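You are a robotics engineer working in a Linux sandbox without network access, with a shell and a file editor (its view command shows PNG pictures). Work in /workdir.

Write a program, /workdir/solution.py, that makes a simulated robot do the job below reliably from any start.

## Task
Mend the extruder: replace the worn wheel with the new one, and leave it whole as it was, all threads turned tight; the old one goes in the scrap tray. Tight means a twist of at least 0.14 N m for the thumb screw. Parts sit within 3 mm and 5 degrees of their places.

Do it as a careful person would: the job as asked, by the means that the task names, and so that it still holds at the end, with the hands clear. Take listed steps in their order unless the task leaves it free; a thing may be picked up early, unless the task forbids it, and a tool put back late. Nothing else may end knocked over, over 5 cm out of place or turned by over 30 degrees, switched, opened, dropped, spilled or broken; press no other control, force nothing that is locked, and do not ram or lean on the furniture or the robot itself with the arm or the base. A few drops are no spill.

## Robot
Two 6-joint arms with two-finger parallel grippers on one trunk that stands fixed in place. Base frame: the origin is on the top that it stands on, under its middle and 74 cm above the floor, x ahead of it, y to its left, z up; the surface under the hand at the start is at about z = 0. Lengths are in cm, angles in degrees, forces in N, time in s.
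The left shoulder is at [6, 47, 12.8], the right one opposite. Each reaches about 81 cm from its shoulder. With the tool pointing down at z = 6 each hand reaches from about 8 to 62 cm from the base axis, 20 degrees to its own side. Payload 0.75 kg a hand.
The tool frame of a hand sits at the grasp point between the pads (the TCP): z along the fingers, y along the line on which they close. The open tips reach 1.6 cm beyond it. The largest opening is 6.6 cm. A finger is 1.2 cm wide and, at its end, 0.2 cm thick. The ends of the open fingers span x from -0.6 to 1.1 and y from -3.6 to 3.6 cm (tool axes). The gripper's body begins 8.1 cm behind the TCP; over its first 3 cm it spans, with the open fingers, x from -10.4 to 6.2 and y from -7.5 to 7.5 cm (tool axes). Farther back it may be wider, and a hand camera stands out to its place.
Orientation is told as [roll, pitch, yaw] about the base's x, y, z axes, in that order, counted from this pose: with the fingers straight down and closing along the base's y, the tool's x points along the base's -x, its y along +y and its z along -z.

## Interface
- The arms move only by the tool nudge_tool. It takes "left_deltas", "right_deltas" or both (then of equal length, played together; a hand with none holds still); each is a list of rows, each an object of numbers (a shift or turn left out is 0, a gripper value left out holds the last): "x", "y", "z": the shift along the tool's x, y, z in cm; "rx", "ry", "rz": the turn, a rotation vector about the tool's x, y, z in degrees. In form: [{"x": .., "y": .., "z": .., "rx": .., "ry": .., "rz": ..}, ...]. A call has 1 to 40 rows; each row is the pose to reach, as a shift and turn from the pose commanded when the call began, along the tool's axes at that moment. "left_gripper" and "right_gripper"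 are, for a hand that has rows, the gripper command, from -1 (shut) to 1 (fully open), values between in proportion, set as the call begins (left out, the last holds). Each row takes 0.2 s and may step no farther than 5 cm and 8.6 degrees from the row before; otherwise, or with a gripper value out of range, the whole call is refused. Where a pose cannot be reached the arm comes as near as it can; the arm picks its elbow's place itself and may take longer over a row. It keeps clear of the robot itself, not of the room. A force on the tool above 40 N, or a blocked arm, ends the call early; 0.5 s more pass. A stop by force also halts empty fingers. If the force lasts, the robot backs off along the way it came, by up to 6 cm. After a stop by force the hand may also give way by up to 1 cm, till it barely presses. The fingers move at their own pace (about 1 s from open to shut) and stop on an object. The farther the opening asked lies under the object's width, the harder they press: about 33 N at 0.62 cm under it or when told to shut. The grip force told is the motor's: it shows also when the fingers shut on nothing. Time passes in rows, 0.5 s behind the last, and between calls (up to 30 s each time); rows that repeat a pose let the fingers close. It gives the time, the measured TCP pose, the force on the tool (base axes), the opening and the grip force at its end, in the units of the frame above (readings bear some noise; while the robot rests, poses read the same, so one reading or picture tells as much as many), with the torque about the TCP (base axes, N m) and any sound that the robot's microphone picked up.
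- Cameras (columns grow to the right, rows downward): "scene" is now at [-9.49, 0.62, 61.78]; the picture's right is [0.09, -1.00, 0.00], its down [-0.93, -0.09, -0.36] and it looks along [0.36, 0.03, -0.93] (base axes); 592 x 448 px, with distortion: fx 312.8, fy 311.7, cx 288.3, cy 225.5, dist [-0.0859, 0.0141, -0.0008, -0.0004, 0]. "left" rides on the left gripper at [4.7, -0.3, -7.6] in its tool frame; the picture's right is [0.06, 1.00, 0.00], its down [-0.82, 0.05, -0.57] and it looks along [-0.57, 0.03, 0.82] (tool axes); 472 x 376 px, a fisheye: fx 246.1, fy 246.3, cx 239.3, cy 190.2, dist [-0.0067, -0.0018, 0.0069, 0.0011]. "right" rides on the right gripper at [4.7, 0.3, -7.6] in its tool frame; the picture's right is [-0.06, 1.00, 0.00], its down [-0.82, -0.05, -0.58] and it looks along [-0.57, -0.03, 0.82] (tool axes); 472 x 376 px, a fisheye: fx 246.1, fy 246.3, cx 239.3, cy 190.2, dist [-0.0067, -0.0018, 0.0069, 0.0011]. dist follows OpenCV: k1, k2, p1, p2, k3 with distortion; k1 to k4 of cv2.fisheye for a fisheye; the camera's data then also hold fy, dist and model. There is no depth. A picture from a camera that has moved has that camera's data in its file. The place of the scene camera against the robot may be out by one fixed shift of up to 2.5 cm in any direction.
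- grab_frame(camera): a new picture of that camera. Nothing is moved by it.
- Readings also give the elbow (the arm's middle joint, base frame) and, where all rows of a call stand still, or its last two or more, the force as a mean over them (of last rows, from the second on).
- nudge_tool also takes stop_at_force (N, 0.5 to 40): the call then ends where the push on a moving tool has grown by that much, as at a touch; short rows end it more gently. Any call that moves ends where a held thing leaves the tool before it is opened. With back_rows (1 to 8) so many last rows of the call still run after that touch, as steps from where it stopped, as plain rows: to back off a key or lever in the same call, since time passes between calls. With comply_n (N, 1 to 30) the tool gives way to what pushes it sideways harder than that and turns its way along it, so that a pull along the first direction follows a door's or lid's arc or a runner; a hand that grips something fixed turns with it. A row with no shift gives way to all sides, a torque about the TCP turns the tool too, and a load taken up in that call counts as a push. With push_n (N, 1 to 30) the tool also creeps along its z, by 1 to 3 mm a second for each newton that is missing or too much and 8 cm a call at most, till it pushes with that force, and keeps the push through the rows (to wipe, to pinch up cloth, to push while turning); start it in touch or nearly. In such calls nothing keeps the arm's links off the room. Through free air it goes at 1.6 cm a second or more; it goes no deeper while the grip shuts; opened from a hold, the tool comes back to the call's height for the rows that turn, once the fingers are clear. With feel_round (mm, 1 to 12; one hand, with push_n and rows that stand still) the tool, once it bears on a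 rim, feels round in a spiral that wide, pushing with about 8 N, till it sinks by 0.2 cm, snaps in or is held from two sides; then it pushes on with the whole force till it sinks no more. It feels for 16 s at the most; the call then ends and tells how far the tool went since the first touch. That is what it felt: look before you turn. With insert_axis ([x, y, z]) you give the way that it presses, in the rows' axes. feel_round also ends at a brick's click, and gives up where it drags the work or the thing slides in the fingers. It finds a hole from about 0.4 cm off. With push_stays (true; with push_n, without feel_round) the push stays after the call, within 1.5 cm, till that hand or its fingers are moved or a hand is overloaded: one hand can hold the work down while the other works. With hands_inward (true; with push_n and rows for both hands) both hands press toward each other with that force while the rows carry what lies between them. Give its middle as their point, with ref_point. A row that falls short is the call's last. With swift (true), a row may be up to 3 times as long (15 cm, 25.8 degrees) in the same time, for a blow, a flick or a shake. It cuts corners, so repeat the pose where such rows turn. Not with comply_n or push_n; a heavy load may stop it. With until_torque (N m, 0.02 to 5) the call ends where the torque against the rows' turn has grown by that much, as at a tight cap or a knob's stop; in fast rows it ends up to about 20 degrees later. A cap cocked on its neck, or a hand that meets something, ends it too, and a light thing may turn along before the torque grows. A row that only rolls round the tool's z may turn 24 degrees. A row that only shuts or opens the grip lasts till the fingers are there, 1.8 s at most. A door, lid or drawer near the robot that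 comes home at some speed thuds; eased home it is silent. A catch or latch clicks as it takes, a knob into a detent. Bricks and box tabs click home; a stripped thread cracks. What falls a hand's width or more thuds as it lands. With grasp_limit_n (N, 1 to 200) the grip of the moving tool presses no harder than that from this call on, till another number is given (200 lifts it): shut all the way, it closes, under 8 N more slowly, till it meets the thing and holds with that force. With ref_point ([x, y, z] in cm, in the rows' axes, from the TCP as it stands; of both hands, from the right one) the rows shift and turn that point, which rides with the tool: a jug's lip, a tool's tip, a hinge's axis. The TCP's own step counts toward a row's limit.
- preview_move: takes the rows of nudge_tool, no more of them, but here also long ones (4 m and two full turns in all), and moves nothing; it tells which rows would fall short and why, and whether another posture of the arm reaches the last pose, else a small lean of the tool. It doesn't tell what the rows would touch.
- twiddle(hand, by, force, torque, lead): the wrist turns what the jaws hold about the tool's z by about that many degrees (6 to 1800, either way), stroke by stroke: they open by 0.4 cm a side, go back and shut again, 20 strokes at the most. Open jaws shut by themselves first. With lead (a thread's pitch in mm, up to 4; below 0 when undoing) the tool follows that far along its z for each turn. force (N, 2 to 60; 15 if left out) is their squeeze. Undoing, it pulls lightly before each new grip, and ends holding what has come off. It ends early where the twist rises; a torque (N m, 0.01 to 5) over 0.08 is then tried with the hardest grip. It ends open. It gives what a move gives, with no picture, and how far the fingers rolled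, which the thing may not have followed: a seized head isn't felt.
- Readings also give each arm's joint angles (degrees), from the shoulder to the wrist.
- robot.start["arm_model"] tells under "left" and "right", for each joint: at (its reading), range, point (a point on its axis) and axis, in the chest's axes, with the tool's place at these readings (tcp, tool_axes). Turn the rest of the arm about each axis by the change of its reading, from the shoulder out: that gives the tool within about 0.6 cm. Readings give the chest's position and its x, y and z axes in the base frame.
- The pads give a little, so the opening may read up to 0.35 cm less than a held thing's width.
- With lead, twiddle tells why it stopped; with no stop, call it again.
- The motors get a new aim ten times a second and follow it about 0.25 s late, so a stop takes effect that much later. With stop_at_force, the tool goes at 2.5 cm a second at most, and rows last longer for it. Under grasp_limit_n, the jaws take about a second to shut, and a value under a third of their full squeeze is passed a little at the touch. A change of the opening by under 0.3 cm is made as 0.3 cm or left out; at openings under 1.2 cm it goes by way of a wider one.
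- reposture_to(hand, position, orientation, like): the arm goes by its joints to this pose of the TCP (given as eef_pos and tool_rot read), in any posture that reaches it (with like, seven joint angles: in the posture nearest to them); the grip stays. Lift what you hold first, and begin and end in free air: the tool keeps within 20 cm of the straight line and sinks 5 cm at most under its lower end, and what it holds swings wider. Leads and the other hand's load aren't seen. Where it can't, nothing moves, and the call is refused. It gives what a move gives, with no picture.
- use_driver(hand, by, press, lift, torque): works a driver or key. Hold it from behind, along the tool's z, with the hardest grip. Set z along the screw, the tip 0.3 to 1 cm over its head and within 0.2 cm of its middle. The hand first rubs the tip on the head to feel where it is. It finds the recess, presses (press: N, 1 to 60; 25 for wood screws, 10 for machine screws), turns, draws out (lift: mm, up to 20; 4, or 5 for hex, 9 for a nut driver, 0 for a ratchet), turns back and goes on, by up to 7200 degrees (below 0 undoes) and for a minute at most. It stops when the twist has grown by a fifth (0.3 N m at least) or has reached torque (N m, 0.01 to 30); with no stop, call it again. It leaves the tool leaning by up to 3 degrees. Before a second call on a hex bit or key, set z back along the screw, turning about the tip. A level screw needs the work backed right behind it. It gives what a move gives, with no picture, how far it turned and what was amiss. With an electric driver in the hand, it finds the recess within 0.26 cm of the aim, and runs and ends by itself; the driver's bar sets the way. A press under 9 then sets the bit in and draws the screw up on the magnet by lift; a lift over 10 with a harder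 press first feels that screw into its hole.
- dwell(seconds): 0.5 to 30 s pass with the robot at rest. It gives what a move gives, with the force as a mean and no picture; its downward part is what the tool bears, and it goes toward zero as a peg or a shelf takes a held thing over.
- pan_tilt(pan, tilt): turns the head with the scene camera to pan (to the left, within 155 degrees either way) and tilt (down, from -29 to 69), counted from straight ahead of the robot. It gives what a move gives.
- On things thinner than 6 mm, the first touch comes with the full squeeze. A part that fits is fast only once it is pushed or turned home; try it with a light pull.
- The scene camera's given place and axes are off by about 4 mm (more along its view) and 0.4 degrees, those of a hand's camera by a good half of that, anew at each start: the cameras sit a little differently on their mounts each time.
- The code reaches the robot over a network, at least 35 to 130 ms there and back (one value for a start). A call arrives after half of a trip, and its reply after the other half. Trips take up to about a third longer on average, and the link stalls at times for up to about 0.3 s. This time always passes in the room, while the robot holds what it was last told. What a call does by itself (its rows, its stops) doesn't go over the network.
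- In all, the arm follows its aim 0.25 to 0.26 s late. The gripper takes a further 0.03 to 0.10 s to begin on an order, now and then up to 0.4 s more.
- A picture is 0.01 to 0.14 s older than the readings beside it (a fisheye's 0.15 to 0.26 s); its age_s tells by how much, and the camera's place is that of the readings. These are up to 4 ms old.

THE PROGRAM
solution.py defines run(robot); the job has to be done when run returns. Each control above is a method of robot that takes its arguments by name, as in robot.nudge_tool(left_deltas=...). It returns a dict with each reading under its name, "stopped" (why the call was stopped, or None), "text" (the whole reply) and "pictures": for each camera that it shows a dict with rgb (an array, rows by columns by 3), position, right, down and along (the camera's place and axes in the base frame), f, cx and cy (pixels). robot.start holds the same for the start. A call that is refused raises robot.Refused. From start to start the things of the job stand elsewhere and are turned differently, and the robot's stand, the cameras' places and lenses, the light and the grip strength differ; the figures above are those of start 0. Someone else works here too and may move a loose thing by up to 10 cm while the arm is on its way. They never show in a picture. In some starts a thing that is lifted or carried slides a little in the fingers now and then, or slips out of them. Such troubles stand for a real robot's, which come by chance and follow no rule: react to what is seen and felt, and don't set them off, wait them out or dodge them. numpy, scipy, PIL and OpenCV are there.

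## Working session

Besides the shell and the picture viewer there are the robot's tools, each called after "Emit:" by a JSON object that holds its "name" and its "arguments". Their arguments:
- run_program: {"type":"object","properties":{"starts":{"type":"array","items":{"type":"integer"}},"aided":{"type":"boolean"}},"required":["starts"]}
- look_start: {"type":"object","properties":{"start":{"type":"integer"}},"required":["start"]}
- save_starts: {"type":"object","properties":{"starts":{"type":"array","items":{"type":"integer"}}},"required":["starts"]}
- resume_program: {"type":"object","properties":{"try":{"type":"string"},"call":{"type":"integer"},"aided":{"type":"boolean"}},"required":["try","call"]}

Start 0 reads:
t: 0.0
left_eef_pos: [28.98, 1.99, 24.95]
left_tool_rot: [0.7, 0.3, -0.1]
left_contact_force: [-0.7, 1.1, -0.4]
left_torque: [-0.02, -0.01, -0.01]
left_gripper_width: 6.61
left_grasp_force: 0.0
left_joint angles: [63.0, 39.5, 0.0, 25.4, 0.0, 116.0, 62.8]
left_elbow: [16.8, 25.9, 32.18]
right_eef_pos: [39.66, -41.75, 28.26]
right_tool_rot: [-0.3, 0.5, -0.4]
right_contact_force: [-0.1, -0.9, -0.6]
right_torque: [-0.01, -0.01, -0.01]
right_gripper_width: 6.61
right_grasp_force: 0.1
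right_joint angles: [9.0, -2.3, 0.0, 82.3, -0.2, 100.6, 9.3]
right_elbow: [10.69, -46.31, 43.0]
chest position: [-0.0, 0.01, 12.8]
chest axes: [[1.0, -0.0004, 0.0], [0.0004, 1.0, 0.0], [0.0, 0.0, 1.0]]
head pan, tilt: [5.3, 68.8]
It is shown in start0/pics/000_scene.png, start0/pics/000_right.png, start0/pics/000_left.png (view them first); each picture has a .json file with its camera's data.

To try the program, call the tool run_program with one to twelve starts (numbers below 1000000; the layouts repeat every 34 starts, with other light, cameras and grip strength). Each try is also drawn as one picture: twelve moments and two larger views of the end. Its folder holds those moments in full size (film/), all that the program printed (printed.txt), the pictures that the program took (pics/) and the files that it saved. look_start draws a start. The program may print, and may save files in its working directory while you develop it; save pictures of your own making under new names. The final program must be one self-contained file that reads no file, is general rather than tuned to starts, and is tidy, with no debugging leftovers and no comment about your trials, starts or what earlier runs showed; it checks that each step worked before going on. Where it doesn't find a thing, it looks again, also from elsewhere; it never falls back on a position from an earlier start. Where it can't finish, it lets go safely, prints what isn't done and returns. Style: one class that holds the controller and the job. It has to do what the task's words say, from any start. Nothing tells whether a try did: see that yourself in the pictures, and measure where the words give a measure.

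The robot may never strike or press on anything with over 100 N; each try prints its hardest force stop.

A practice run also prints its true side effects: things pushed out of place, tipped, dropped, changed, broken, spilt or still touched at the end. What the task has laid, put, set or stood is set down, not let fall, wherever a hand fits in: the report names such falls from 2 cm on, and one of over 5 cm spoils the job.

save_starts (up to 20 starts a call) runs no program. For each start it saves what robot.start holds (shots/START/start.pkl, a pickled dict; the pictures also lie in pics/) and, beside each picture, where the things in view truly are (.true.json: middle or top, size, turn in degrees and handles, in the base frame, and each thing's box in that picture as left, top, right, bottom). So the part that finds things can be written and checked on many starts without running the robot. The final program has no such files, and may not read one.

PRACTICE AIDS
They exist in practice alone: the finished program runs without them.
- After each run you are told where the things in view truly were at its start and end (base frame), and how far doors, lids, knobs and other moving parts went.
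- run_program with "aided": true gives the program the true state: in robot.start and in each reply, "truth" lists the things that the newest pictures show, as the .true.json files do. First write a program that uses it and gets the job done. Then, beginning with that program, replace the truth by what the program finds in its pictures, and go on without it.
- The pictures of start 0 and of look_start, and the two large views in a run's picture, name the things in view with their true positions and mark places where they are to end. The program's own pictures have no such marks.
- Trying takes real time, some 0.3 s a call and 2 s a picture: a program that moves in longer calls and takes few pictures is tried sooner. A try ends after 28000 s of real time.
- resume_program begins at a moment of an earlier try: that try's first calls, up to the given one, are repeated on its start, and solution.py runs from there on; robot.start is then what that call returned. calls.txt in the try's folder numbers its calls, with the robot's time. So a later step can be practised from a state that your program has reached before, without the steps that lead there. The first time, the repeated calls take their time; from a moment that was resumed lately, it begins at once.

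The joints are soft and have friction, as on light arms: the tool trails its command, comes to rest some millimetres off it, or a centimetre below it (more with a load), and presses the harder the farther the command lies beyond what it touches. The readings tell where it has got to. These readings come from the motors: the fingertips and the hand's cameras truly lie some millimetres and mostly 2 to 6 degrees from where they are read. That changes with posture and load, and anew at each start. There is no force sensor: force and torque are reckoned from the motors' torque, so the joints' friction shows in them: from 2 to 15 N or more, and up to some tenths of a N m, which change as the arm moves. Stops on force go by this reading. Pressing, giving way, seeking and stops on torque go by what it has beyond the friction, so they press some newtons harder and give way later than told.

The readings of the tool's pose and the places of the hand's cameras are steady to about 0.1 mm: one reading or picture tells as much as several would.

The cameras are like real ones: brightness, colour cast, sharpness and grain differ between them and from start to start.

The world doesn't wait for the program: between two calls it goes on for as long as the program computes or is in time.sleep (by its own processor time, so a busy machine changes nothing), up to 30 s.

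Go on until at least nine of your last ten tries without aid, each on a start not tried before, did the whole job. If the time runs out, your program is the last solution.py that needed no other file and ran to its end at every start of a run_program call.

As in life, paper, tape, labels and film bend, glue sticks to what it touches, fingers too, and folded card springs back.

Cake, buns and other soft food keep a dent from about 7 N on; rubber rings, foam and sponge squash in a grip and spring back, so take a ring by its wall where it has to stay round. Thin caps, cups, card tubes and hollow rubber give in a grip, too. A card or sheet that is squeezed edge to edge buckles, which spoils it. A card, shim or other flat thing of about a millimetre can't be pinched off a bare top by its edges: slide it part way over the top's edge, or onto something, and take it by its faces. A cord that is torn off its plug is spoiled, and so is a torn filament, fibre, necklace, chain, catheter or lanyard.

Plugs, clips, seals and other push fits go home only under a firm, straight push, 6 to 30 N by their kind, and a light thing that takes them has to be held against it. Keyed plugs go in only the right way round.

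```bash
cd /workdir; ls -laR . | head -50; cat start0/pics/*.json; nproc; free -g; python3 -V; pip list 2>/dev/null
```

```text
.:
total 16
drwxr-xr-x  4 agent agent 4096 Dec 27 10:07 .
drwxr-xr-x 22 root  root  4096 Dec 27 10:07 ..
drwxr-xr-x  2 agent agent 4096 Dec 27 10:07 pics
drwxr-xr-x  3 agent agent 4096 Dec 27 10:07 start0

./pics:
total 8
drwxr-xr-x 2 agent agent 4096 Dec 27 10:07 .
drwxr-xr-x 4 agent agent 4096 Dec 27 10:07 ..

./start0:
total 12
drwxr-xr-x 3 agent agent 4096 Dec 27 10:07 .
drwxr-xr-x 4 agent agent 4096 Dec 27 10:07 ..
drwxr-xr-x 2 agent agent 4096 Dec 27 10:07 pics

./start0/pics:
total 824
drwxr-xr-x 2 agent agent   4096 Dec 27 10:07 .
drwxr-xr-x 3 agent agent   4096 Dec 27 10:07 ..
-rw-r--r-- 1 agent agent    271 Jan  1  1970 000_left.json
-rw-r--r-- 1 agent agent 234281 Jan  1  1970 000_left.png
-rw-r--r-- 1 agent agent    275 Jan  1  1970 000_right.json
-rw-r--r-- 1 agent agent 260415 Jan  1  1970 000_right.png
-rw-r--r-- 1 agent agent    272 Jan  1  1970 000_scene.json
-rw-r--r-- 1 agent agent 320916 Jan  1  1970 000_scene.png
{"position": [24.37, 1.64, 32.46], "right": [-0.0565, 0.9984, 0.0133], "down": [0.8205, 0.0388, 0.5704], "along": [0.5689, 0.0431, -0.8213], "f": 246.1, "cx": 239.3, "cy": 190.2, "fy": 246.3, "dist": [-0.0067, -0.0018, 0.0069, 0.0011], "model": "fisheye", "age_s": 0.186}{"position": [35.02, -41.38, 35.87], "right": [0.0673, 0.9977, -0.0049], "down": [0.8215, -0.0527, 0.5678], "along": [0.5662, -0.0421, -0.8231], "f": 246.1, "cx": 239.3, "cy": 190.2, "fy": 246.3, "dist": [-0.0067, -0.0018, 0.0069, 0.0011], "model": "fisheye", "age_s": 0.201}{"position": [-9.49, 0.62, 61.78], "right": [0.0928, -0.9957, 0.0], "down": [-0.928, -0.0865, -0.3624], "along": [0.3608, 0.0336, -0.932], "f": 312.8, "cx": 288.3, "cy": 225.5, "fy":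 311.7, "dist": [-0.0859, 0.0141, -0.0008, -0.0004, 0], "model": "radial", "age_s": 0.028}2
               total        used        free      shared  buff/cache   available
Mem:               3           0           3           0           0           3
Swap:              0           0           0
Python 3.13.15
```

View /workdir/start0/pics/000_scene.png

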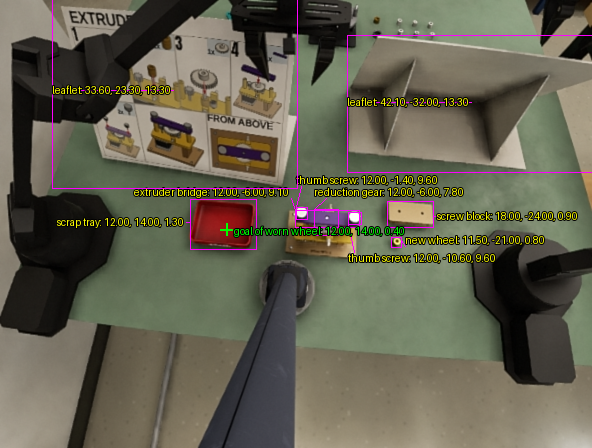

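View /workdir/start0/pics/000_left.png

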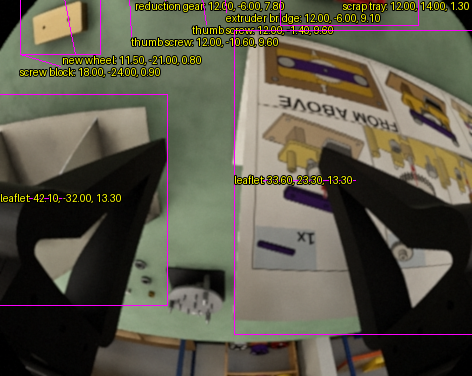

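View /workdir/start0/pics/000_right.png

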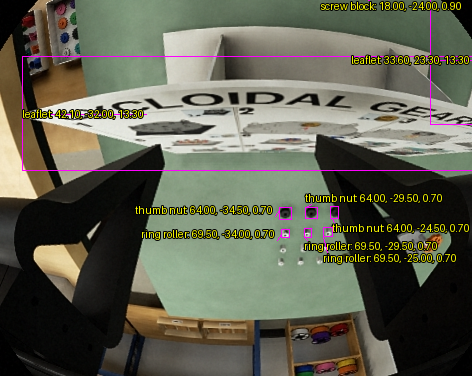

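Emit:
{"name": "save_starts", "arguments": {"starts": [0,1,2,3,4,5,6,7,8,9,10,11,12,13,14,15,16,17,18,19]}}

```text
shots/0: start.pkl, pics/000_scene.true.json, pics/000_right.true.json, pics/000_left.true.json
shots/1: start.pkl, pics/000_scene.true.json, pics/000_right.true.json, pics/000_left.true.json
shots/2: start.pkl, pics/000_scene.true.json, pics/000_right.true.json, pics/000_left.true.json
shots/3: start.pkl, pics/000_scene.true.json, pics/000_right.true.json, pics/000_left.true.json
shots/4: start.pkl, pics/000_scene.true.json, pics/000_right.true.json, pics/000_left.true.json
shots/5: start.pkl, pics/000_scene.true.json, pics/000_right.true.json, pics/000_left.true.json
shots/6: start.pkl, pics/000_scene.true.json, pics/000_right.true.json, pics/000_left.true.json
shots/7: start.pkl, pics/000_scene.true.json, pics/000_right.true.json, pics/000_left.true.json
shots/8: start.pkl, pics/000_scene.true.json, pics/000_right.true.json, pics/000_left.true.json
shots/9: start.pkl, pics/000_scene.true.json, pics/000_right.true.json, pics/000_left.true.json
shots/10: start.pkl, pics/000_scene.true.json, pics/000_right.true.json, pics/000_left.true.json
shots/11: start.pkl, pics/000_scene.true.json, pics/000_right.true.json, pics/000_left.true.json
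shots/12: start.pkl, pics/000_scene.true.json, pics/000_right.true.json, pics/000_left.true.json
shots/13: start.pkl, pics/000_scene.true.json, pics/000_right.true.json, pics/000_left.true.json
shots/14: start.pkl, pics/000_scene.true.json, pics/000_right.true.json, pics/000_left.true.json
shots/15: start.pkl, pics/000_scene.true.json, pics/000_right.true.json, pics/000_left.true.json
shots/16: start.pkl, pics/000_scene.true.json, pics/000_right.true.json, pics/000_left.true.json
shots/17: start.pkl, pics/000_scene.true.json, pics/000_right.true.json, pics/000_left.true.json
shots/18: start.pkl, pics/000_scene.true.json, pics/000_right.true.json, pics/000_left.true.json
shots/19: start.pkl, pics/000_scene.true.json, pics/000_right.true.json, pics/000_left.true.json
```

Emit:
{"name": "save_starts", "arguments": {"starts": [20,21,22,23,24,25,26,27,28,29,30,31,32,33]}}

```text
shots/20: start.pkl, pics/000_scene.true.json, pics/000_right.true.json, pics/000_left.true.json
shots/21: start.pkl, pics/000_scene.true.json, pics/000_right.true.json, pics/000_left.true.json
shots/22: start.pkl, pics/000_scene.true.json, pics/000_right.true.json, pics/000_left.true.json
shots/23: start.pkl, pics/000_scene.true.json, pics/000_right.true.json, pics/000_left.true.json
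shots/24: start.pkl, pics/000_scene.true.json, pics/000_right.true.json, pics/000_left.true.json
shots/25: start.pkl, pics/000_scene.true.json, pics/000_right.true.json, pics/000_left.true.json
shots/26: start.pkl, pics/000_scene.true.json, pics/000_right.true.json, pics/000_left.true.json
shots/27: start.pkl, pics/000_scene.true.json, pics/000_right.true.json, pics/000_left.true.json
shots/28: start.pkl, pics/000_scene.true.json, pics/000_right.true.json, pics/000_left.true.json
shots/29: start.pkl, pics/000_scene.true.json, pics/000_right.true.json, pics/000_left.true.json
shots/30: start.pkl, pics/000_scene.true.json, pics/000_right.true.json, pics/000_left.true.json
shots/31: start.pkl, pics/000_scene.true.json, pics/000_right.true.json, pics/000_left.true.json
shots/32: start.pkl, pics/000_scene.true.json, pics/000_right.true.json, pics/000_left.true.json
shots/33: start.pkl, pics/000_scene.true.json, pics/000_right.true.json, pics/000_left.true.json
```

```bash
cd /workdir; ls -R shots/0; cat shots/0/pics/000_scene.true.json; echo; python3 -c "
import pickle
d=pickle.load(open('shots/0/start.pkl','rb'))
for k,v in d.items():
    if k=='pictures':
        for c,p in v.items(): print(c,{a:(b if a!='rgb' else b.shape) for a,b in p.items()})
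    else: print(k,':',v)
"; python3 -c "import cv2,scipy,numpy,PIL;print(cv2.__version__,scipy.__version__,numpy.__version__,PIL.__version__)"; python3 -c "import matplotlib; print(matplotlib.__version__)"; which gcc g++ cc
```

```text
shots/0:
pics
start.pkl

shots/0/pics:
000_left.json
000_left.png
000_left.true.json
000_right.json
000_right.png
000_right.true.json
000_scene.json
000_scene.png
000_scene.true.json
{"time_s": 0.0, "things": [{"name": "new wheel", "centre": [11.5, -21.0, 0.8], "size": [1.5, 1.4, 1.6], "yaw": -167.0, "tilt": 0, "foot_top_z": [0.0, 1.6], "box": [391, 237, 401, 247]}, {"name": "reduction gear", "centre": [12.0, -6.0, 7.8], "size": [4.8, 4.8, 1.6], "yaw": -90.0, "tilt": 0, "foot_top_z": [7.0, 8.6], "box": [314, 209, 338, 235]}, {"name": "extruder bridge", "centre": [12.0, -6.0, 9.1], "size": [11.2, 2.4, 0.8], "yaw": -90.0, "tilt": 0, "foot_top_z": [8.7, 9.5], "box": [295, 210, 359, 227]}, {"name": "thumb screw", "centre": [12.0, -1.4, 9.6], "size": [2.0, 2.0, 2.6], "yaw": -90.0, "tilt": 0, "foot_top_z": [8.3, 10.9], "box": [296, 207, 307, 219]}, {"name": "thumb screw", "centre": [12.0, -10.6, 9.6], "size": [2.0, 2.0, 2.6], "yaw": -90.0, "tilt": 0, "foot_top_z": [8.3, 10.9], "box": [348, 212, 361, 224]}, {"name": "scrap", "top": [12.0, 14.0, 0.4], "size": [11.4, 8.4], "yaw": -90.0}, {"name": "leaflet", "centre": [42.1, -32.0, 13.3], "size": [42.0, 19.3, 26.5], "yaw": 90.0, "tilt": 0, "foot_top_z": [0.0, 26.5], "box": [347, 35, 603, 172]}, {"name": "leaflet", "centre": [33.6, 23.3, 13.3], "size": [42.0, 19.3, 26.5], "yaw": -95.0, "tilt": 0, "foot_top_z": [0.0, 26.5], "box": [52, -3, 297, 188]}, {"name": "scrap tray", "centre": [12.0, 14.0, 1.3], "size": [12.0, 9.0, 2.5], "yaw": -90.0, "tilt": 0, "foot_top_z": [0.0, 2.5], "box": [190, 199, 256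, 249]}, {"name": "screw block", "centre": [18.0, -24.0, 0.9], "size": [9.2, 4.4, 1.8], "yaw": -90.0, "tilt": 0, "foot_top_z": [0.0, 1.8], "box": [387, 201, 433, 227]}, {"name": "thumb nut", "centre": [64.0, -34.5, 0.7], "size": [2.0, 2.0, 1.4], "yaw": 90.0, "tilt": 0, "foot_top_z": [0.0, 1.4]}, {"name": "thumb nut", "centre": [64.0, -29.5, 0.7], "size": [2.0, 2.0, 1.4], "yaw": 90.0, "tilt": 0, "foot_top_z": [0.0, 1.4]}, {"name": "thumb nut", "centre": [64.0, -24.5, 0.7], "size": [2.0, 2.0, 1.4], "yaw": 90.0, "tilt": 0, "foot_top_z": [0.0, 1.4]}, {"name": "ring roller", "centre": [69.5, -34.0, 0.7], "size": [1.2, 1.1, 1.4], "yaw": 90.0, "tilt": 0, "foot_top_z": [0.0, 1.4]}, {"name": "ring roller", "centre": [69.5, -29.5, 0.7], "size": [1.2, 1.1, 1.4], "yaw": 90.0, "tilt": 0, "foot_top_z": [0.0, 1.4]}, {"name": "ring roller", "centre": [69.5, -25.0, 0.7], "size": [1.2, 1.1, 1.4], "yaw": 90.0, "tilt": 0, "foot_top_z": [0.0, 1.4]}]}
stopped : None
text : t: 0.0
left_eef_pos: [28.98, 1.99, 24.95]
left_tool_rot: [0.7, 0.3, -0.1]
left_contact_force: [-0.7, 1.1, -0.4]
left_torque: [-0.02, -0.01, -0.01]
left_gripper_width: 6.61
left_grasp_force: 0.0
left_joint angles: [63.0, 39.5, 0.0, 25.4, 0.0, 116.0, 62.8]
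left_elbow: [16.8, 25.9, 32.18]
right_eef_pos: [39.66, -41.75, 28.26]
right_tool_rot: [-0.3, 0.5, -0.4]
right_contact_force: [-0.1, -0.9, -0.6]
right_torque: [-0.01, -0.01, -0.01]
right_gripper_width: 6.61
right_grasp_force: 0.1
right_joint angles: [9.0, -2.3, 0.0, 82.3, -0.2, 100.6, 9.3]
right_elbow: [10.69, -46.31, 43.0]
chest position: [-0.0, 0.01, 12.8]
chest axes: [[1.0, -0.0004, 0.0], [0.0004, 1.0, 0.0], [0.0, 0.0, 1.0]]
head pan, tilt: [5.3, 68.8]
t : 0.0
left_eef_pos : [28.98, 1.99, 24.95]
left_tool_rot : [0.7, 0.3, -0.1]
left_contact_force : [-0.7, 1.1, -0.4]
left_torque : [-0.02, -0.01, -0.01]
left_gripper_width : 6.61
left_grasp_force : 0.0
left_joint angles : [63.0, 39.5, 0.0, 25.4, 0.0, 116.0, 62.8]
left_elbow : [16.8, 25.9, 32.18]
right_eef_pos : [39.66, -41.75, 28.26]
right_tool_rot : [-0.3, 0.5, -0.4]
right_contact_force : [-0.1, -0.9, -0.6]
right_torque : [-0.01, -0.01, -0.01]
right_gripper_width : 6.61
right_grasp_force : 0.1
right_joint angles : [9.0, -2.3, 0.0, 82.3, -0.2, 100.6, 9.3]
right_elbow : [10.69, -46.31, 43.0]
chest position : [-0.0, 0.01, 12.8]
chest axes : [[1.0, -0.0004, 0.0], [0.0004, 1.0, 0.0], [0.0, 0.0, 1.0]]
head pan, tilt : [5.3, 68.8]
scene {'position': array([-9.49,  0.62, 61.78]), 'right': array([ 0.0928, -0.9957,  0.    ]), 'down': array([-0.928 , -0.0865, -0.3624]), 'along': array([ 0.3608,  0.0336, -0.932 ]), 'f': 312.8, 'cx': 288.3, 'cy': 225.5, 'fy': 311.7, 'dist': array([-0.0859,  0.0141, -0.0008, -0.0004,  0.    ]), 'model': 'radial', 'age_s': 0.028, 'rgb': (448, 592, 3)}
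right {'position': array([ 35.02, -41.38,  35.87]), 'right': array([ 0.0673,  0.9977, -0.0049]), 'down': array([ 0.8215, -0.0527,  0.5678]), 'along': array([ 0.5662, -0.0421, -0.8231]), 'f': 246.1, 'cx': 239.3, 'cy': 190.2, 'fy': 246.3, 'dist': array([-0.0067, -0.0018,  0.0069,  0.0011]), 'model': 'fisheye', 'age_s': 0.201, 'rgb': (376, 472, 3)}
left {'position': array([24.37,  1.64, 32.46]), 'right': array([-0.0565,  0.9984,  0.0133]), 'down': array([0.8205, 0.0388, 0.5704]), 'along': array([ 0.5689,  0.0431, -0.8213]), 'f': 246.1, 'cx': 239.3, 'cy': 190.2, 'fy': 246.3, 'dist': array([-0.0067, -0.0018,  0.0069,  0.0011]), 'model': 'fisheye', 'age_s': 0.186, 'rgb': (376, 472, 3)}
arm_model : {'left': {'at': [62.95, 39.48, 0.0, 25.36, 0.02, 115.98, 62.81], 'range': [[-175.0, 175.0], [-104.0, 70.0], [0.0, 0.0], [2.0, 178.0], [-175.0, 175.0], [-105.0, 126.0], [-175.0, 175.0]], 'point': [[6.0, 47.0, -4.8], [6.0, 47.0, 0.0], [6.0, 47.0, 0.0], [16.76, 25.92, 19.37], [24.99, 9.8, 27.88], [29.11, 1.73, 32.13], [29.04, 1.87, 21.65]], 'axis': [[0.0, 0.0, -1.0], [0.8906, 0.4547, 0.0], [0.0, 0.0, 0.0], [0.8906, 0.4547, 0.0], [-0.4116, 0.8061, -0.4252], [0.8907, 0.4546, -0.0003], [0.0068, -0.0126, 0.9999]], 'slides': [False, False, False, False, False, False, False], 'tcp': [28.98, 1.98, 12.16], 'tool_axes': [[-1.0, 0.0018, 0.006], [0.0018, 0.9999, 0.0125], [-0.006, 0.0126, -0.9999]]}, 'right': {'at': [9.0, -2.29, 0.0, 82.3, -0.18, 100.56, 9.26], 'range': [[-175.0, 175.0], [-104.0, 70.0], [0.0, 0.0], [2.0, 178.0], [-175.0, 175.0], [-105.0, 126.0], [-175.0, 175.0]], 'point': [[6.0, -47.0, -4.8], [6.0, -47.0, 0.0], [6.0, -47.0, 0.0], [10.69, -46.26, 30.22], [30.15, -43.18, 33.69], [39.87, -41.64, 35.42], [39.77, -41.68, 24.95]], 'axis': [[0.0, 0.0, 1.0], [-0.1564, 0.9877, 0.0], [0.0, 0.0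, 0.0], [-0.1564, 0.9877, 0.0], [0.9727, 0.1541, 0.1735], [-0.1559, 0.9878, -0.0031], [-0.0093, -0.0046, -0.9999]], 'slides': [False, False, False, False, False, False, False], 'tcp': [39.69, -41.73, 15.45], 'tool_axes': [[-0.9999, 0.0058, 0.0085], [0.0058, 1.0, -0.0047], [-0.0085, -0.0046, -1.0]]}}
4.12.0 1.16.1 2.3.5 12.3.0Traceback (most recent call last):
  File "<string>", line 1, in <module>
    import matplotlib; print(matplotlib.__version__)
    ^^^^^^^^^^^^^^^^^
ModuleNotFoundError: No module named 'matplotlib'
which: no gcc in (/usr/local/sbin:/usr/local/bin:/usr/sbin:/usr/bin:/sbin:/bin)
which: no g++ in (/usr/local/sbin:/usr/local/bin:/usr/sbin:/usr/bin:/sbin:/bin)
which: no cc in (/usr/local/sbin:/usr/local/bin:/usr/sbin:/usr/bin:/sbin:/bin)
```

```bash
cd /workdir; python3 -c "
import json,pickle
for s in range(34):
    t=json.load(open(f'shots/{s}/pics/000_scene.true.json'))['things']
    d=pickle.load(open(f'shots/{s}/start.pkl','rb'))
    o=[]
    for x in t:
        if x['name'] in('new wheel','extruder bridge','scrap tray','screw block','leaflet'):
            o.append('%s %s y%d'%(x['name'].split()[-1][:5],x['centre'],x['yaw']))
    print(s,' | '.join(o))
    print('     ',d['left_eef_pos'],d['left_tool_rot'],d['right_eef_pos'],d['right_tool_rot'],d['head pan, tilt'],d['pictures']['scene']['position'], d['chest position'], sorted(set(x['name'] for x in t)-{'new wheel','extruder bridge','scrap tray','screw block','leaflet','scrap','thumb screw','reduction gear'}))
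"
python3 -c "
import cv2,numpy as np
ims=[cv2.imread(f'shots/{s}/pics/000_scene.png') for s in range(12)]
cv2.imwrite('/tmp/m.png',np.vstack([np.hstack(ims[i*3:i*3+3]) for i in range(4)]))
im=ims[0]
cv2.imwrite('/tmp/l.png',cv2.resize(im[0:290,50:450],None,fx=4,fy=4,interpolation=cv2.INTER_CUBIC))
"
```

```text
0 wheel [11.5, -21.0, 0.8] y-167 | bridg [12.0, -6.0, 9.1] y-90 | leafl [42.1, -32.0, 13.3] y90 | leafl [33.6, 23.3, 13.3] y-95 | tray [12.0, 14.0, 1.3] y-90 | block [18.0, -24.0, 0.9] y-90
      [28.98, 1.99, 24.95] [0.7, 0.3, -0.1] [39.66, -41.75, 28.26] [-0.3, 0.5, -0.4] [5.3, 68.8] [-9.49  0.62 61.78] [-0.0, 0.01, 12.8] ['ring roller', 'thumb nut']
1 wheel [5.5, -21.0, 0.8] y63 | bridg [12.0, -6.0, 9.1] y-90 | leafl [42.1, -32.0, 13.3] y90 | block [18.0, -24.0, 0.9] y-90 | leafl [41.5, 16.1, 13.3] y-84
      [39.62, 46.92, 24.87] [0.1, 0.6, 0.0] [32.46, -39.43, 25.34] [0.1, 0.4, 0.1] [2.3, 68.8] [-9.46  0.26 61.77] [-0.0, 0.02, 12.8] []
2 wheel [5.2, -17.0, 0.8] y-164 | bridg [12.0, -6.0, 9.1] y-90 | leafl [42.1, -32.0, 13.3] y90 | block [18.0, -24.0, 0.9] y-90 | leafl [42.1, 14.6, 13.3] y-83
      [30.04, 47.01, 31.19] [0.1, 0.5, -0.3] [30.37, -28.75, 31.53] [0.0, 0.4, 0.1] [15.8, 68.8] [-9.71  1.79 61.77] [0.02, -0.0, 12.79] []
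3 wheel [12.0, -16.5, 0.8] y-86 | bridg [12.0, -6.0, 9.1] y-90 | leafl [42.1, -32.0, 13.3] y90 | block [18.0, -24.0, 0.9] y-90 | leafl [32.3, 21.8, 13.3] y-85
      [39.65, 47.02, 24.84] [-0.1, 0.6, -0.1] [31.96, -26.97, 25.23] [-0.3, 0.4, 0.0] [24.6, 67.4] [-9.85  2.83 61.92] [-0.0, 0.01, 12.81] ['thick ball bearing', 'thumb nut']
4 wheel [3.3, -20.0, 0.8] y-137 | bridg [12.0, -6.0, 9.1] y-90 | leafl [42.1, -32.0, 13.3] y90 | block [18.0, -24.0, 0.9] y-90 | leafl [33.7, 19.1, 13.3] y-85
      [39.65, 46.98, 24.84] [0.1, 0.6, -0.1] [32.68, -34.99, 25.25] [-0.2, 0.5, 0.1] [-5.5, 64.0] [-8.68 -0.7  62.35] [-0.0, 0.01, 12.79] ['thumb nut']
5 wheel [6.1, -15.6, 0.8] y112 | bridg [12.0, -6.0, 9.1] y-90 | leafl [42.1, -32.0, 13.3] y90 | block [18.0, -24.0, 0.9] y-90 | leafl [36.1, 22.9, 13.3] y-74
      [39.67, 47.08, 27.33] [0.1, 0.6, -0.1] [30.17, -29.04, 27.8] [-0.3, 0.3, 0.0] [3.8, 60.9] [-8.18  0.52 62.76] [-0.01, -0.01, 12.8] ['thumb nut']
6 wheel [20.8, -8.6, 0.8] y-151 | bridg [12.0, -6.0, 9.1] y-90 | leafl [42.1, -32.0, 13.3] y90 | leafl [35.8, 25.7, 13.3] y-98 | block [18.0, -24.0, 0.9] y-90 | tray [12.0, 14.0, 1.3] y-90
      [28.82, 3.65, 24.98] [0.7, 0.4, -0.2] [30.55, -28.61, 28.72] [-0.3, 0.3, 0.1] [7.6, 63.6] [-8.66  0.99 62.4 ] [0.0, -0.01, 12.8] ['belt pulley']
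7 wheel [17.5, -0.9, 0.8] y-166 | bridg [12.0, -6.0, 9.1] y-90 | leafl [36.7, 16.5, 13.3] y-86 | leafl [42.1, -32.0, 13.3] y90 | block [18.0, -24.0, 0.9] y-90 | tray [12.0, 14.0, 1.3] y-90
      [34.85, 6.5, 24.99] [0.7, 0.4, -0.1] [32.91, -25.85, 25.2] [-0.4, 0.5, 0.1] [30.6, 68.8] [-10.37   3.33  61.77] [-0.0, 0.0, 12.81] ['ring roller', 'thick ball bearing', 'thumb nut']
8 wheel [17.6, 4.0, 0.8] y151 | bridg [12.0, -6.0, 9.1] y-90 | leafl [42.3, -31.9, 13.3] y90 | leafl [35.8, 25.0, 13.3] y-92 | block [18.0, -24.0, 0.9] y-90 | tray [12.0, 14.0, 1.3] y-90
      [34.89, 6.42, 24.95] [0.7, 0.5, -0.1] [34.9, -23.0, 25.22] [-0.3, 0.5, 0.1] [2.3, 68.3] [-9.39  0.27 61.82] [0.02, -0.01, 12.81] ['output flange', 'ring roller', 'thick ball bearing', 'thumb nut']
9 wheel [-0.2, -11.3, 0.8] y-153 | bridg [12.0, -6.0, 9.1] y-90 | leafl [42.1, -32.0, 13.3] y90 | block [18.0, -24.0, 0.9] y-90 | leafl [31.7, 24.0, 13.3] y-88
      [39.6, 47.01, 24.82] [-0.1, 0.6, -0.1] [32.11, -26.82, 25.29] [-0.2, 0.4, 0.0] [0.1, 68.8] [-9.460e+00  2.000e-02  6.177e+01] [-0.0, 0.01, 12.8] ['thumb nut']
10 wheel [23.3, -10.0, 0.8] y-116 | bridg [12.0, -6.0, 9.1] y-90 | leafl [42.1, -32.0, 13.3] y90 | leafl [40.9, 22.5, 13.3] y-95 | tray [12.0, 14.0, 1.3] y-90 | block [18.0, -24.0, 0.9] y-90
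      [28.95, 2.09, 25.01] [0.7, 0.3, -0.1] [42.25, -35.95, 25.15] [-0.3, 0.6, -0.3] [-10.2, 68.8] [-9.56 -1.15 61.77] [-0.0, 0.0, 12.81] ['ring roller', 'thumb nut']
11 wheel [19.7, -11.0, 0.8] y-100 | bridg [12.0, -6.0, 9.1] y-90 | leafl [42.1, -32.0, 13.3] y90 | leafl [37.9, 25.7, 13.3] y-88 | tray [12.0, 14.0, 1.3] y-90 | block [18.0, -24.0, 0.9] y-90
      [28.79, 3.85, 27.23] [0.7, 0.4, -0.1] [31.23, -27.77, 31.18] [-0.2, 0.5, 0.1] [10.6, 67.3] [-9.33  1.25 61.94] [-0.02, 0.01, 12.78] ['thumb nut']
12 wheel [17.7, 2.5, 0.8] y-179 | bridg [12.0, -6.0, 9.1] y-90 | leafl [37.4, 16.5, 13.3] y-71 | block [18.0, -24.0, 0.9] y-90 | tray [12.0, 14.0, 1.3] y-90 | leafl [42.1, -32.0, 13.3] y90
      [33.5, 11.44, 25.12] [0.4, 0.6, -0.2] [25.82, -13.26, 29.82] [-0.5, 0.3, 0.1] [11.8, 62.0] [-8.51  1.57 62.61] [0.01, -0.0, 12.79] []
13 wheel [19.5, 5.7, 0.8] y-22 | bridg [12.0, -6.0, 9.1] y-90 | leafl [39.2, 14.6, 13.3] y-91 | leafl [42.1, -32.0, 13.3] y90 | block [18.0, -24.0, 0.9] y-90 | tray [12.0, 14.0, 1.3] y-90
      [27.59, 9.09, 27.7] [0.7, 0.4, -0.1] [28.95, -20.4, 27.97] [-0.3, 0.3, 0.1] [29.7, 65.2] [-9.79  3.55 62.2 ] [-0.01, -0.01, 12.79] []
14 wheel [19.4, 2.2, 0.8] y-148 | bridg [12.0, -6.0, 9.1] y-90 | leafl [42.1, -32.0, 13.3] y90 | leafl [37.0, 20.6, 13.3] y-99 | block [18.0, -24.0, 0.9] y-90 | tray [12.0, 14.0, 1.3] y-90
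      [34.78, 6.77, 25.06] [0.6, 0.4, -0.2] [33.7, -24.87, 25.29] [-0.3, 0.4, 0.2] [-10.2, 62.1] [-8.47 -1.36 62.6 ] [0.0, -0.01, 12.8] ['output flange', 'ring roller', 'thumb nut']
15 wheel [22.3, -8.6, 0.8] y160 | bridg [12.0, -6.0, 9.1] y-90 | leafl [38.4, 15.9, 13.3] y-93 | leafl [42.1, -32.0, 13.3] y90 | block [18.0, -24.0, 0.9] y-90 | tray [12.0, 14.0, 1.3] y-90
      [34.51, 8.13, 24.95] [0.7, 0.5, -0.1] [32.84, -25.95, 28.12] [-0.4, 0.4, 0.0] [11.8, 65.3] [-9.03  1.46 62.18] [0.03, 0.01, 12.82] ['thick ball bearing', 'thumb nut']
16 wheel [28.3, -1.4, 0.8] y-118 | bridg [12.0, -6.0, 9.1] y-90 | leafl [42.1, -32.0, 13.3] y90 | leafl [35.4, 23.7, 13.3] y-80 | block [18.0, -24.0, 0.9] y-90 | tray [12.0, 14.0, 1.3] y-90
      [34.29, 8.98, 25.03] [0.6, 0.4, -0.1] [33.46, -25.15, 25.2] [-0.4, 0.4, 0.1] [25.6, 60.9] [-8.94  3.38 62.75] [0.0, -0.0, 12.78] ['ring roller', 'thick ball bearing', 'thumb nut']
17 wheel [8.2, -30.2, 0.8] y-103 | bridg [12.0, -6.0, 9.1] y-90 | leafl [42.1, -32.0, 13.3] y90 | block [18.0, -24.0, 0.9] y-90 | leafl [35.9, 14.0, 13.3] y-82
      [39.75, 46.93, 30.45] [0.1, 0.6, 0.0] [28.77, -30.36, 30.9] [-0.2, 0.5, 0.0] [-17.4, 64.0] [-9.   -2.19 62.34] [0.01, -0.0, 12.79] []
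18 wheel [19.9, -11.4, 0.8] y39 | bridg [12.0, -6.0, 9.1] y-90 | leafl [42.1, -32.0, 13.3] y90 | block [18.0, -24.0, 0.9] y-90 | leafl [35.6, 18.8, 13.3] y-103
      [39.67, 47.02, 27.49] [0.1, 0.6, -0.2] [29.2, -20.12, 28.03] [-0.2, 0.2, 0.0] [24.8, 58.8] [-8.59  3.42 63.05] [-0.0, -0.01, 12.81] []
19 wheel [3.3, -20.7, 0.8] y-49 | bridg [12.0, -6.0, 9.1] y-90 | leafl [42.1, -32.0, 13.3] y90 | block [18.0, -24.0, 0.9] y-90 | leafl [42.6, 20.0, 13.3] y-86
      [30.02, 47.04, 31.93] [0.0, 0.4, -0.1] [32.17, -36.22, 32.26] [-0.1, 0.4, 0.1] [7.7, 65.5] [-8.96  0.94 62.16] [0.0, 0.0, 12.79] ['thumb nut']
20 wheel [11.0, 5.2, 0.8] y151 | bridg [12.0, -6.0, 9.1] y-90 | leafl [42.6, 18.0, 13.3] y-91 | leafl [42.1, -32.0, 13.3] y90 | block [18.0, -24.0, 0.9] y-90 | tray [12.0, 14.0, 1.3] y-90
      [33.67, 11.17, 27.31] [0.6, 0.4, 0.0] [32.08, -15.05, 25.12] [-0.6, 0.5, 0.0] [9.4, 59.2] [-8.    1.32 63.01] [0.01, -0.0, 12.8] ['thick ball bearing', 'thumb nut']
21 wheel [5.4, -19.6, 0.8] y56 | bridg [12.0, -6.0, 9.1] y-90 | leafl [42.1, -32.0, 13.3] y90 | leafl [35.1, 18.7, 13.3] y-71 | block [18.0, -24.0, 0.9] y-90
      [39.67, 47.0, 27.01] [-0.1, 0.6, -0.1] [39.28, -38.95, 27.5] [0.0, 0.4, 0.0] [1.4, 67.3] [-9.21  0.17 61.94] [-0.01, 0.01, 12.8] ['ring roller', 'thumb nut']
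22 wheel [23.9, -2.3, 0.8] y-124 | bridg [12.0, -6.0, 9.1] y-90 | leafl [42.1, -32.0, 13.3] y90 | leafl [40.6, 19.2, 13.3] y-82 | block [18.0, -24.0, 0.9] y-90 | tray [12.0, 14.0, 1.3] y-90
      [28.44, 6.04, 27.09] [0.8, 0.3, 0.1] [34.89, -23.11, 25.17] [-0.3, 0.5, 0.1] [-1.6, 64.8] [-8.79 -0.2  62.25] [0.02, 0.01, 12.78] ['ring roller', 'thick ball bearing', 'thin ball bearing', 'thumb nut']
23 wheel [14.9, 4.4, 0.8] y59 | bridg [12.0, -6.0, 9.1] y-90 | leafl [30.9, 19.9, 13.3] y-97 | leafl [42.1, -32.0, 13.3] y90 | block [18.0, -24.0, 0.9] y-90 | tray [12.0, 14.0, 1.3] y-90
      [40.14, 12.15, 24.98] [0.6, 0.5, -0.1] [31.94, -15.23, 25.12] [-0.5, 0.5, 0.0] [16.3, 57.8] [-8.03  2.33 63.19] [-0.02, -0.01, 12.8] ['bearing bridge', 'belt pulley', 'cycloid disc', 'gearbox base', 'output flange', 'thick ball bearing']
24 wheel [22.8, -16.3, 0.8] y-14 | bridg [12.0, -6.0, 9.1] y-90 | leafl [42.1, -32.0, 13.3] y90 | leafl [41.6, 15.7, 13.3] y-89 | block [18.0, -24.0, 0.9] y-90 | tray [12.0, 14.0, 1.3] y-90
      [28.84, 3.17, 25.01] [0.6, 0.3, 0.0] [33.32, -25.36, 25.23] [-0.4, 0.3, 0.0] [-5.6, 61.7] [-8.32 -0.75 62.66] [-0.0, 0.02, 12.8] ['thick ball bearing']
25 wheel [6.6, 3.8, 0.8] y-30 | bridg [12.0, -6.0, 9.1] y-90 | leafl [34.0, 24.5, 13.3] y-106 | leafl [42.1, -32.0, 13.3] y90 | block [18.0, -24.0, 0.9] y-90 | tray [12.0, 14.0, 1.3] y-90
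      [39.87, 13.01, 24.96] [0.7, 0.5, -0.1] [31.16, -16.92, 25.14] [-0.6, 0.4, -0.1] [15.6, 60.2] [-8.34  2.14 62.86] [-0.01, 0.02, 12.79] ['bearing bridge', 'belt pulley', 'cycloid disc', 'gearbox base', 'output flange', 'thick ball bearing']
26 wheel [24.3, 0.2, 0.8] y161 | bridg [12.0, -6.0, 9.1] y-90 | leafl [42.1, -32.0, 13.3] y90 | leafl [36.7, 26.3, 13.3] y-83 | block [18.0, -24.0, 0.9] y-90 | tray [12.0, 14.0, 1.3] y-90
      [35.04, 5.55, 25.04] [0.6, 0.3, -0.1] [29.95, -18.91, 25.18] [-0.3, 0.3, 0.1] [18.4, 55.9] [-7.85  2.7  63.48] [-0.01, -0.0, 12.8] ['thick ball bearing', 'thumb nut']
27 wheel [8.1, 5.2, 0.8] y-44 | bridg [12.0, -6.0, 9.1] y-90 | leafl [38.6, 25.0, 13.3] y-99 | leafl [42.1, -32.0, 13.3] y90 | block [18.0, -24.0, 0.9] y-90 | tray [12.0, 14.0, 1.3] y-90
      [33.65, 11.17, 24.99] [0.7, 0.5, -0.1] [31.53, -16.07, 25.16] [-0.4, 0.4, 0.0] [-16.4, 63.6] [-8.89 -2.08 62.41] [-0.0, -0.01, 12.82] []
28 wheel [18.0, 3.1, 0.8] y171 | bridg [12.0, -6.0, 9.1] y-90 | leafl [42.1, -32.0, 13.3] y90 | leafl [31.1, 23.5, 13.3] y-90 | block [18.0, -24.0, 0.9] y-90 | tray [12.0, 14.0, 1.3] y-90
      [27.47, 9.53, 28.81] [0.6, 0.3, 0.0] [30.36, -18.22, 25.19] [-0.4, 0.4, 0.0] [10.1, 64.0] [-8.77  1.29 62.34] [0.01, 0.0, 12.81] ['thick ball bearing']
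29 wheel [20.4, -6.6, 0.8] y-167 | bridg [12.0, -6.0, 9.1] y-90 | leafl [38.1, 16.1, 13.3] y-105 | leafl [42.1, -32.0, 13.3] y90 | block [18.0, -24.0, 0.9] y-90 | tray [12.0, 14.0, 1.3] y-90
      [28.95, 2.31, 24.97] [0.7, 0.3, -0.1] [32.07, -26.92, 28.4] [-0.4, 0.2, -0.4] [4.6, 68.8] [-9.48  0.53 61.77] [0.01, 0.0, 12.81] ['thumb nut']
30 wheel [9.8, 5.1, 0.8] y178 | bridg [12.0, -6.0, 9.1] y-90 | leafl [36.5, 16.3, 13.3] y-90 | leafl [42.1, -32.0, 13.3] y90 | block [18.0, -24.0, 0.9] y-90 | tray [12.0, 14.0, 1.3] y-90
      [28.66, 5.03, 28.93] [0.8, 0.4, 0.0] [30.99, -17.23, 27.26] [-0.5, 0.2, 0.0] [27.5, 68.8] [-10.19   3.02  61.77] [0.01, -0.01, 12.79] ['thick ball bearing']
31 wheel [-0.6, -29.0, 0.8] y11 | bridg [12.0, -6.0, 9.1] y-90 | leafl [42.1, -32.0, 13.3] y90 | leafl [34.7, 22.6, 13.3] y-91 | block [18.0, -24.0, 0.9] y-90
      [30.06, 47.05, 32.58] [0.0, 0.5, -0.1] [26.67, -38.87, 33.37] [-0.1, 0.4, 0.0] [-32.1, 62.1] [-9.53 -4.07 62.6 ] [-0.01, -0.01, 12.81] []
32 wheel [9.8, -16.3, 0.8] y-57 | bridg [12.0, -6.0, 9.1] y-90 | leafl [42.1, -32.0, 13.3] y90 | block [18.0, -24.0, 0.9] y-90 | leafl [30.1, 14.4, 13.3] y-93
      [30.11, 47.06, 32.64] [0.1, 0.3, -0.1] [29.13, -30.08, 35.14] [-0.3, 0.3, 0.0] [-8.4, 68.8] [-9.53 -0.95 61.77] [-0.01, -0.01, 12.81] []
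33 wheel [2.6, -13.5, 0.8] y-96 | bridg [12.0, -6.0, 9.1] y-90 | leafl [42.1, -32.0, 13.3] y90 | block [18.0, -24.0, 0.9] y-90 | leafl [28.6, 11.7, 13.3] y-91
      [39.72, 47.07, 30.86] [0.1, 0.6, 0.0] [33.05, -39.92, 31.3] [-0.2, 0.3, 0.0] [28.5, 68.8] [-10.25   3.12  61.77] [-0.02, -0.0, 12.8] ['thumb nut']
```

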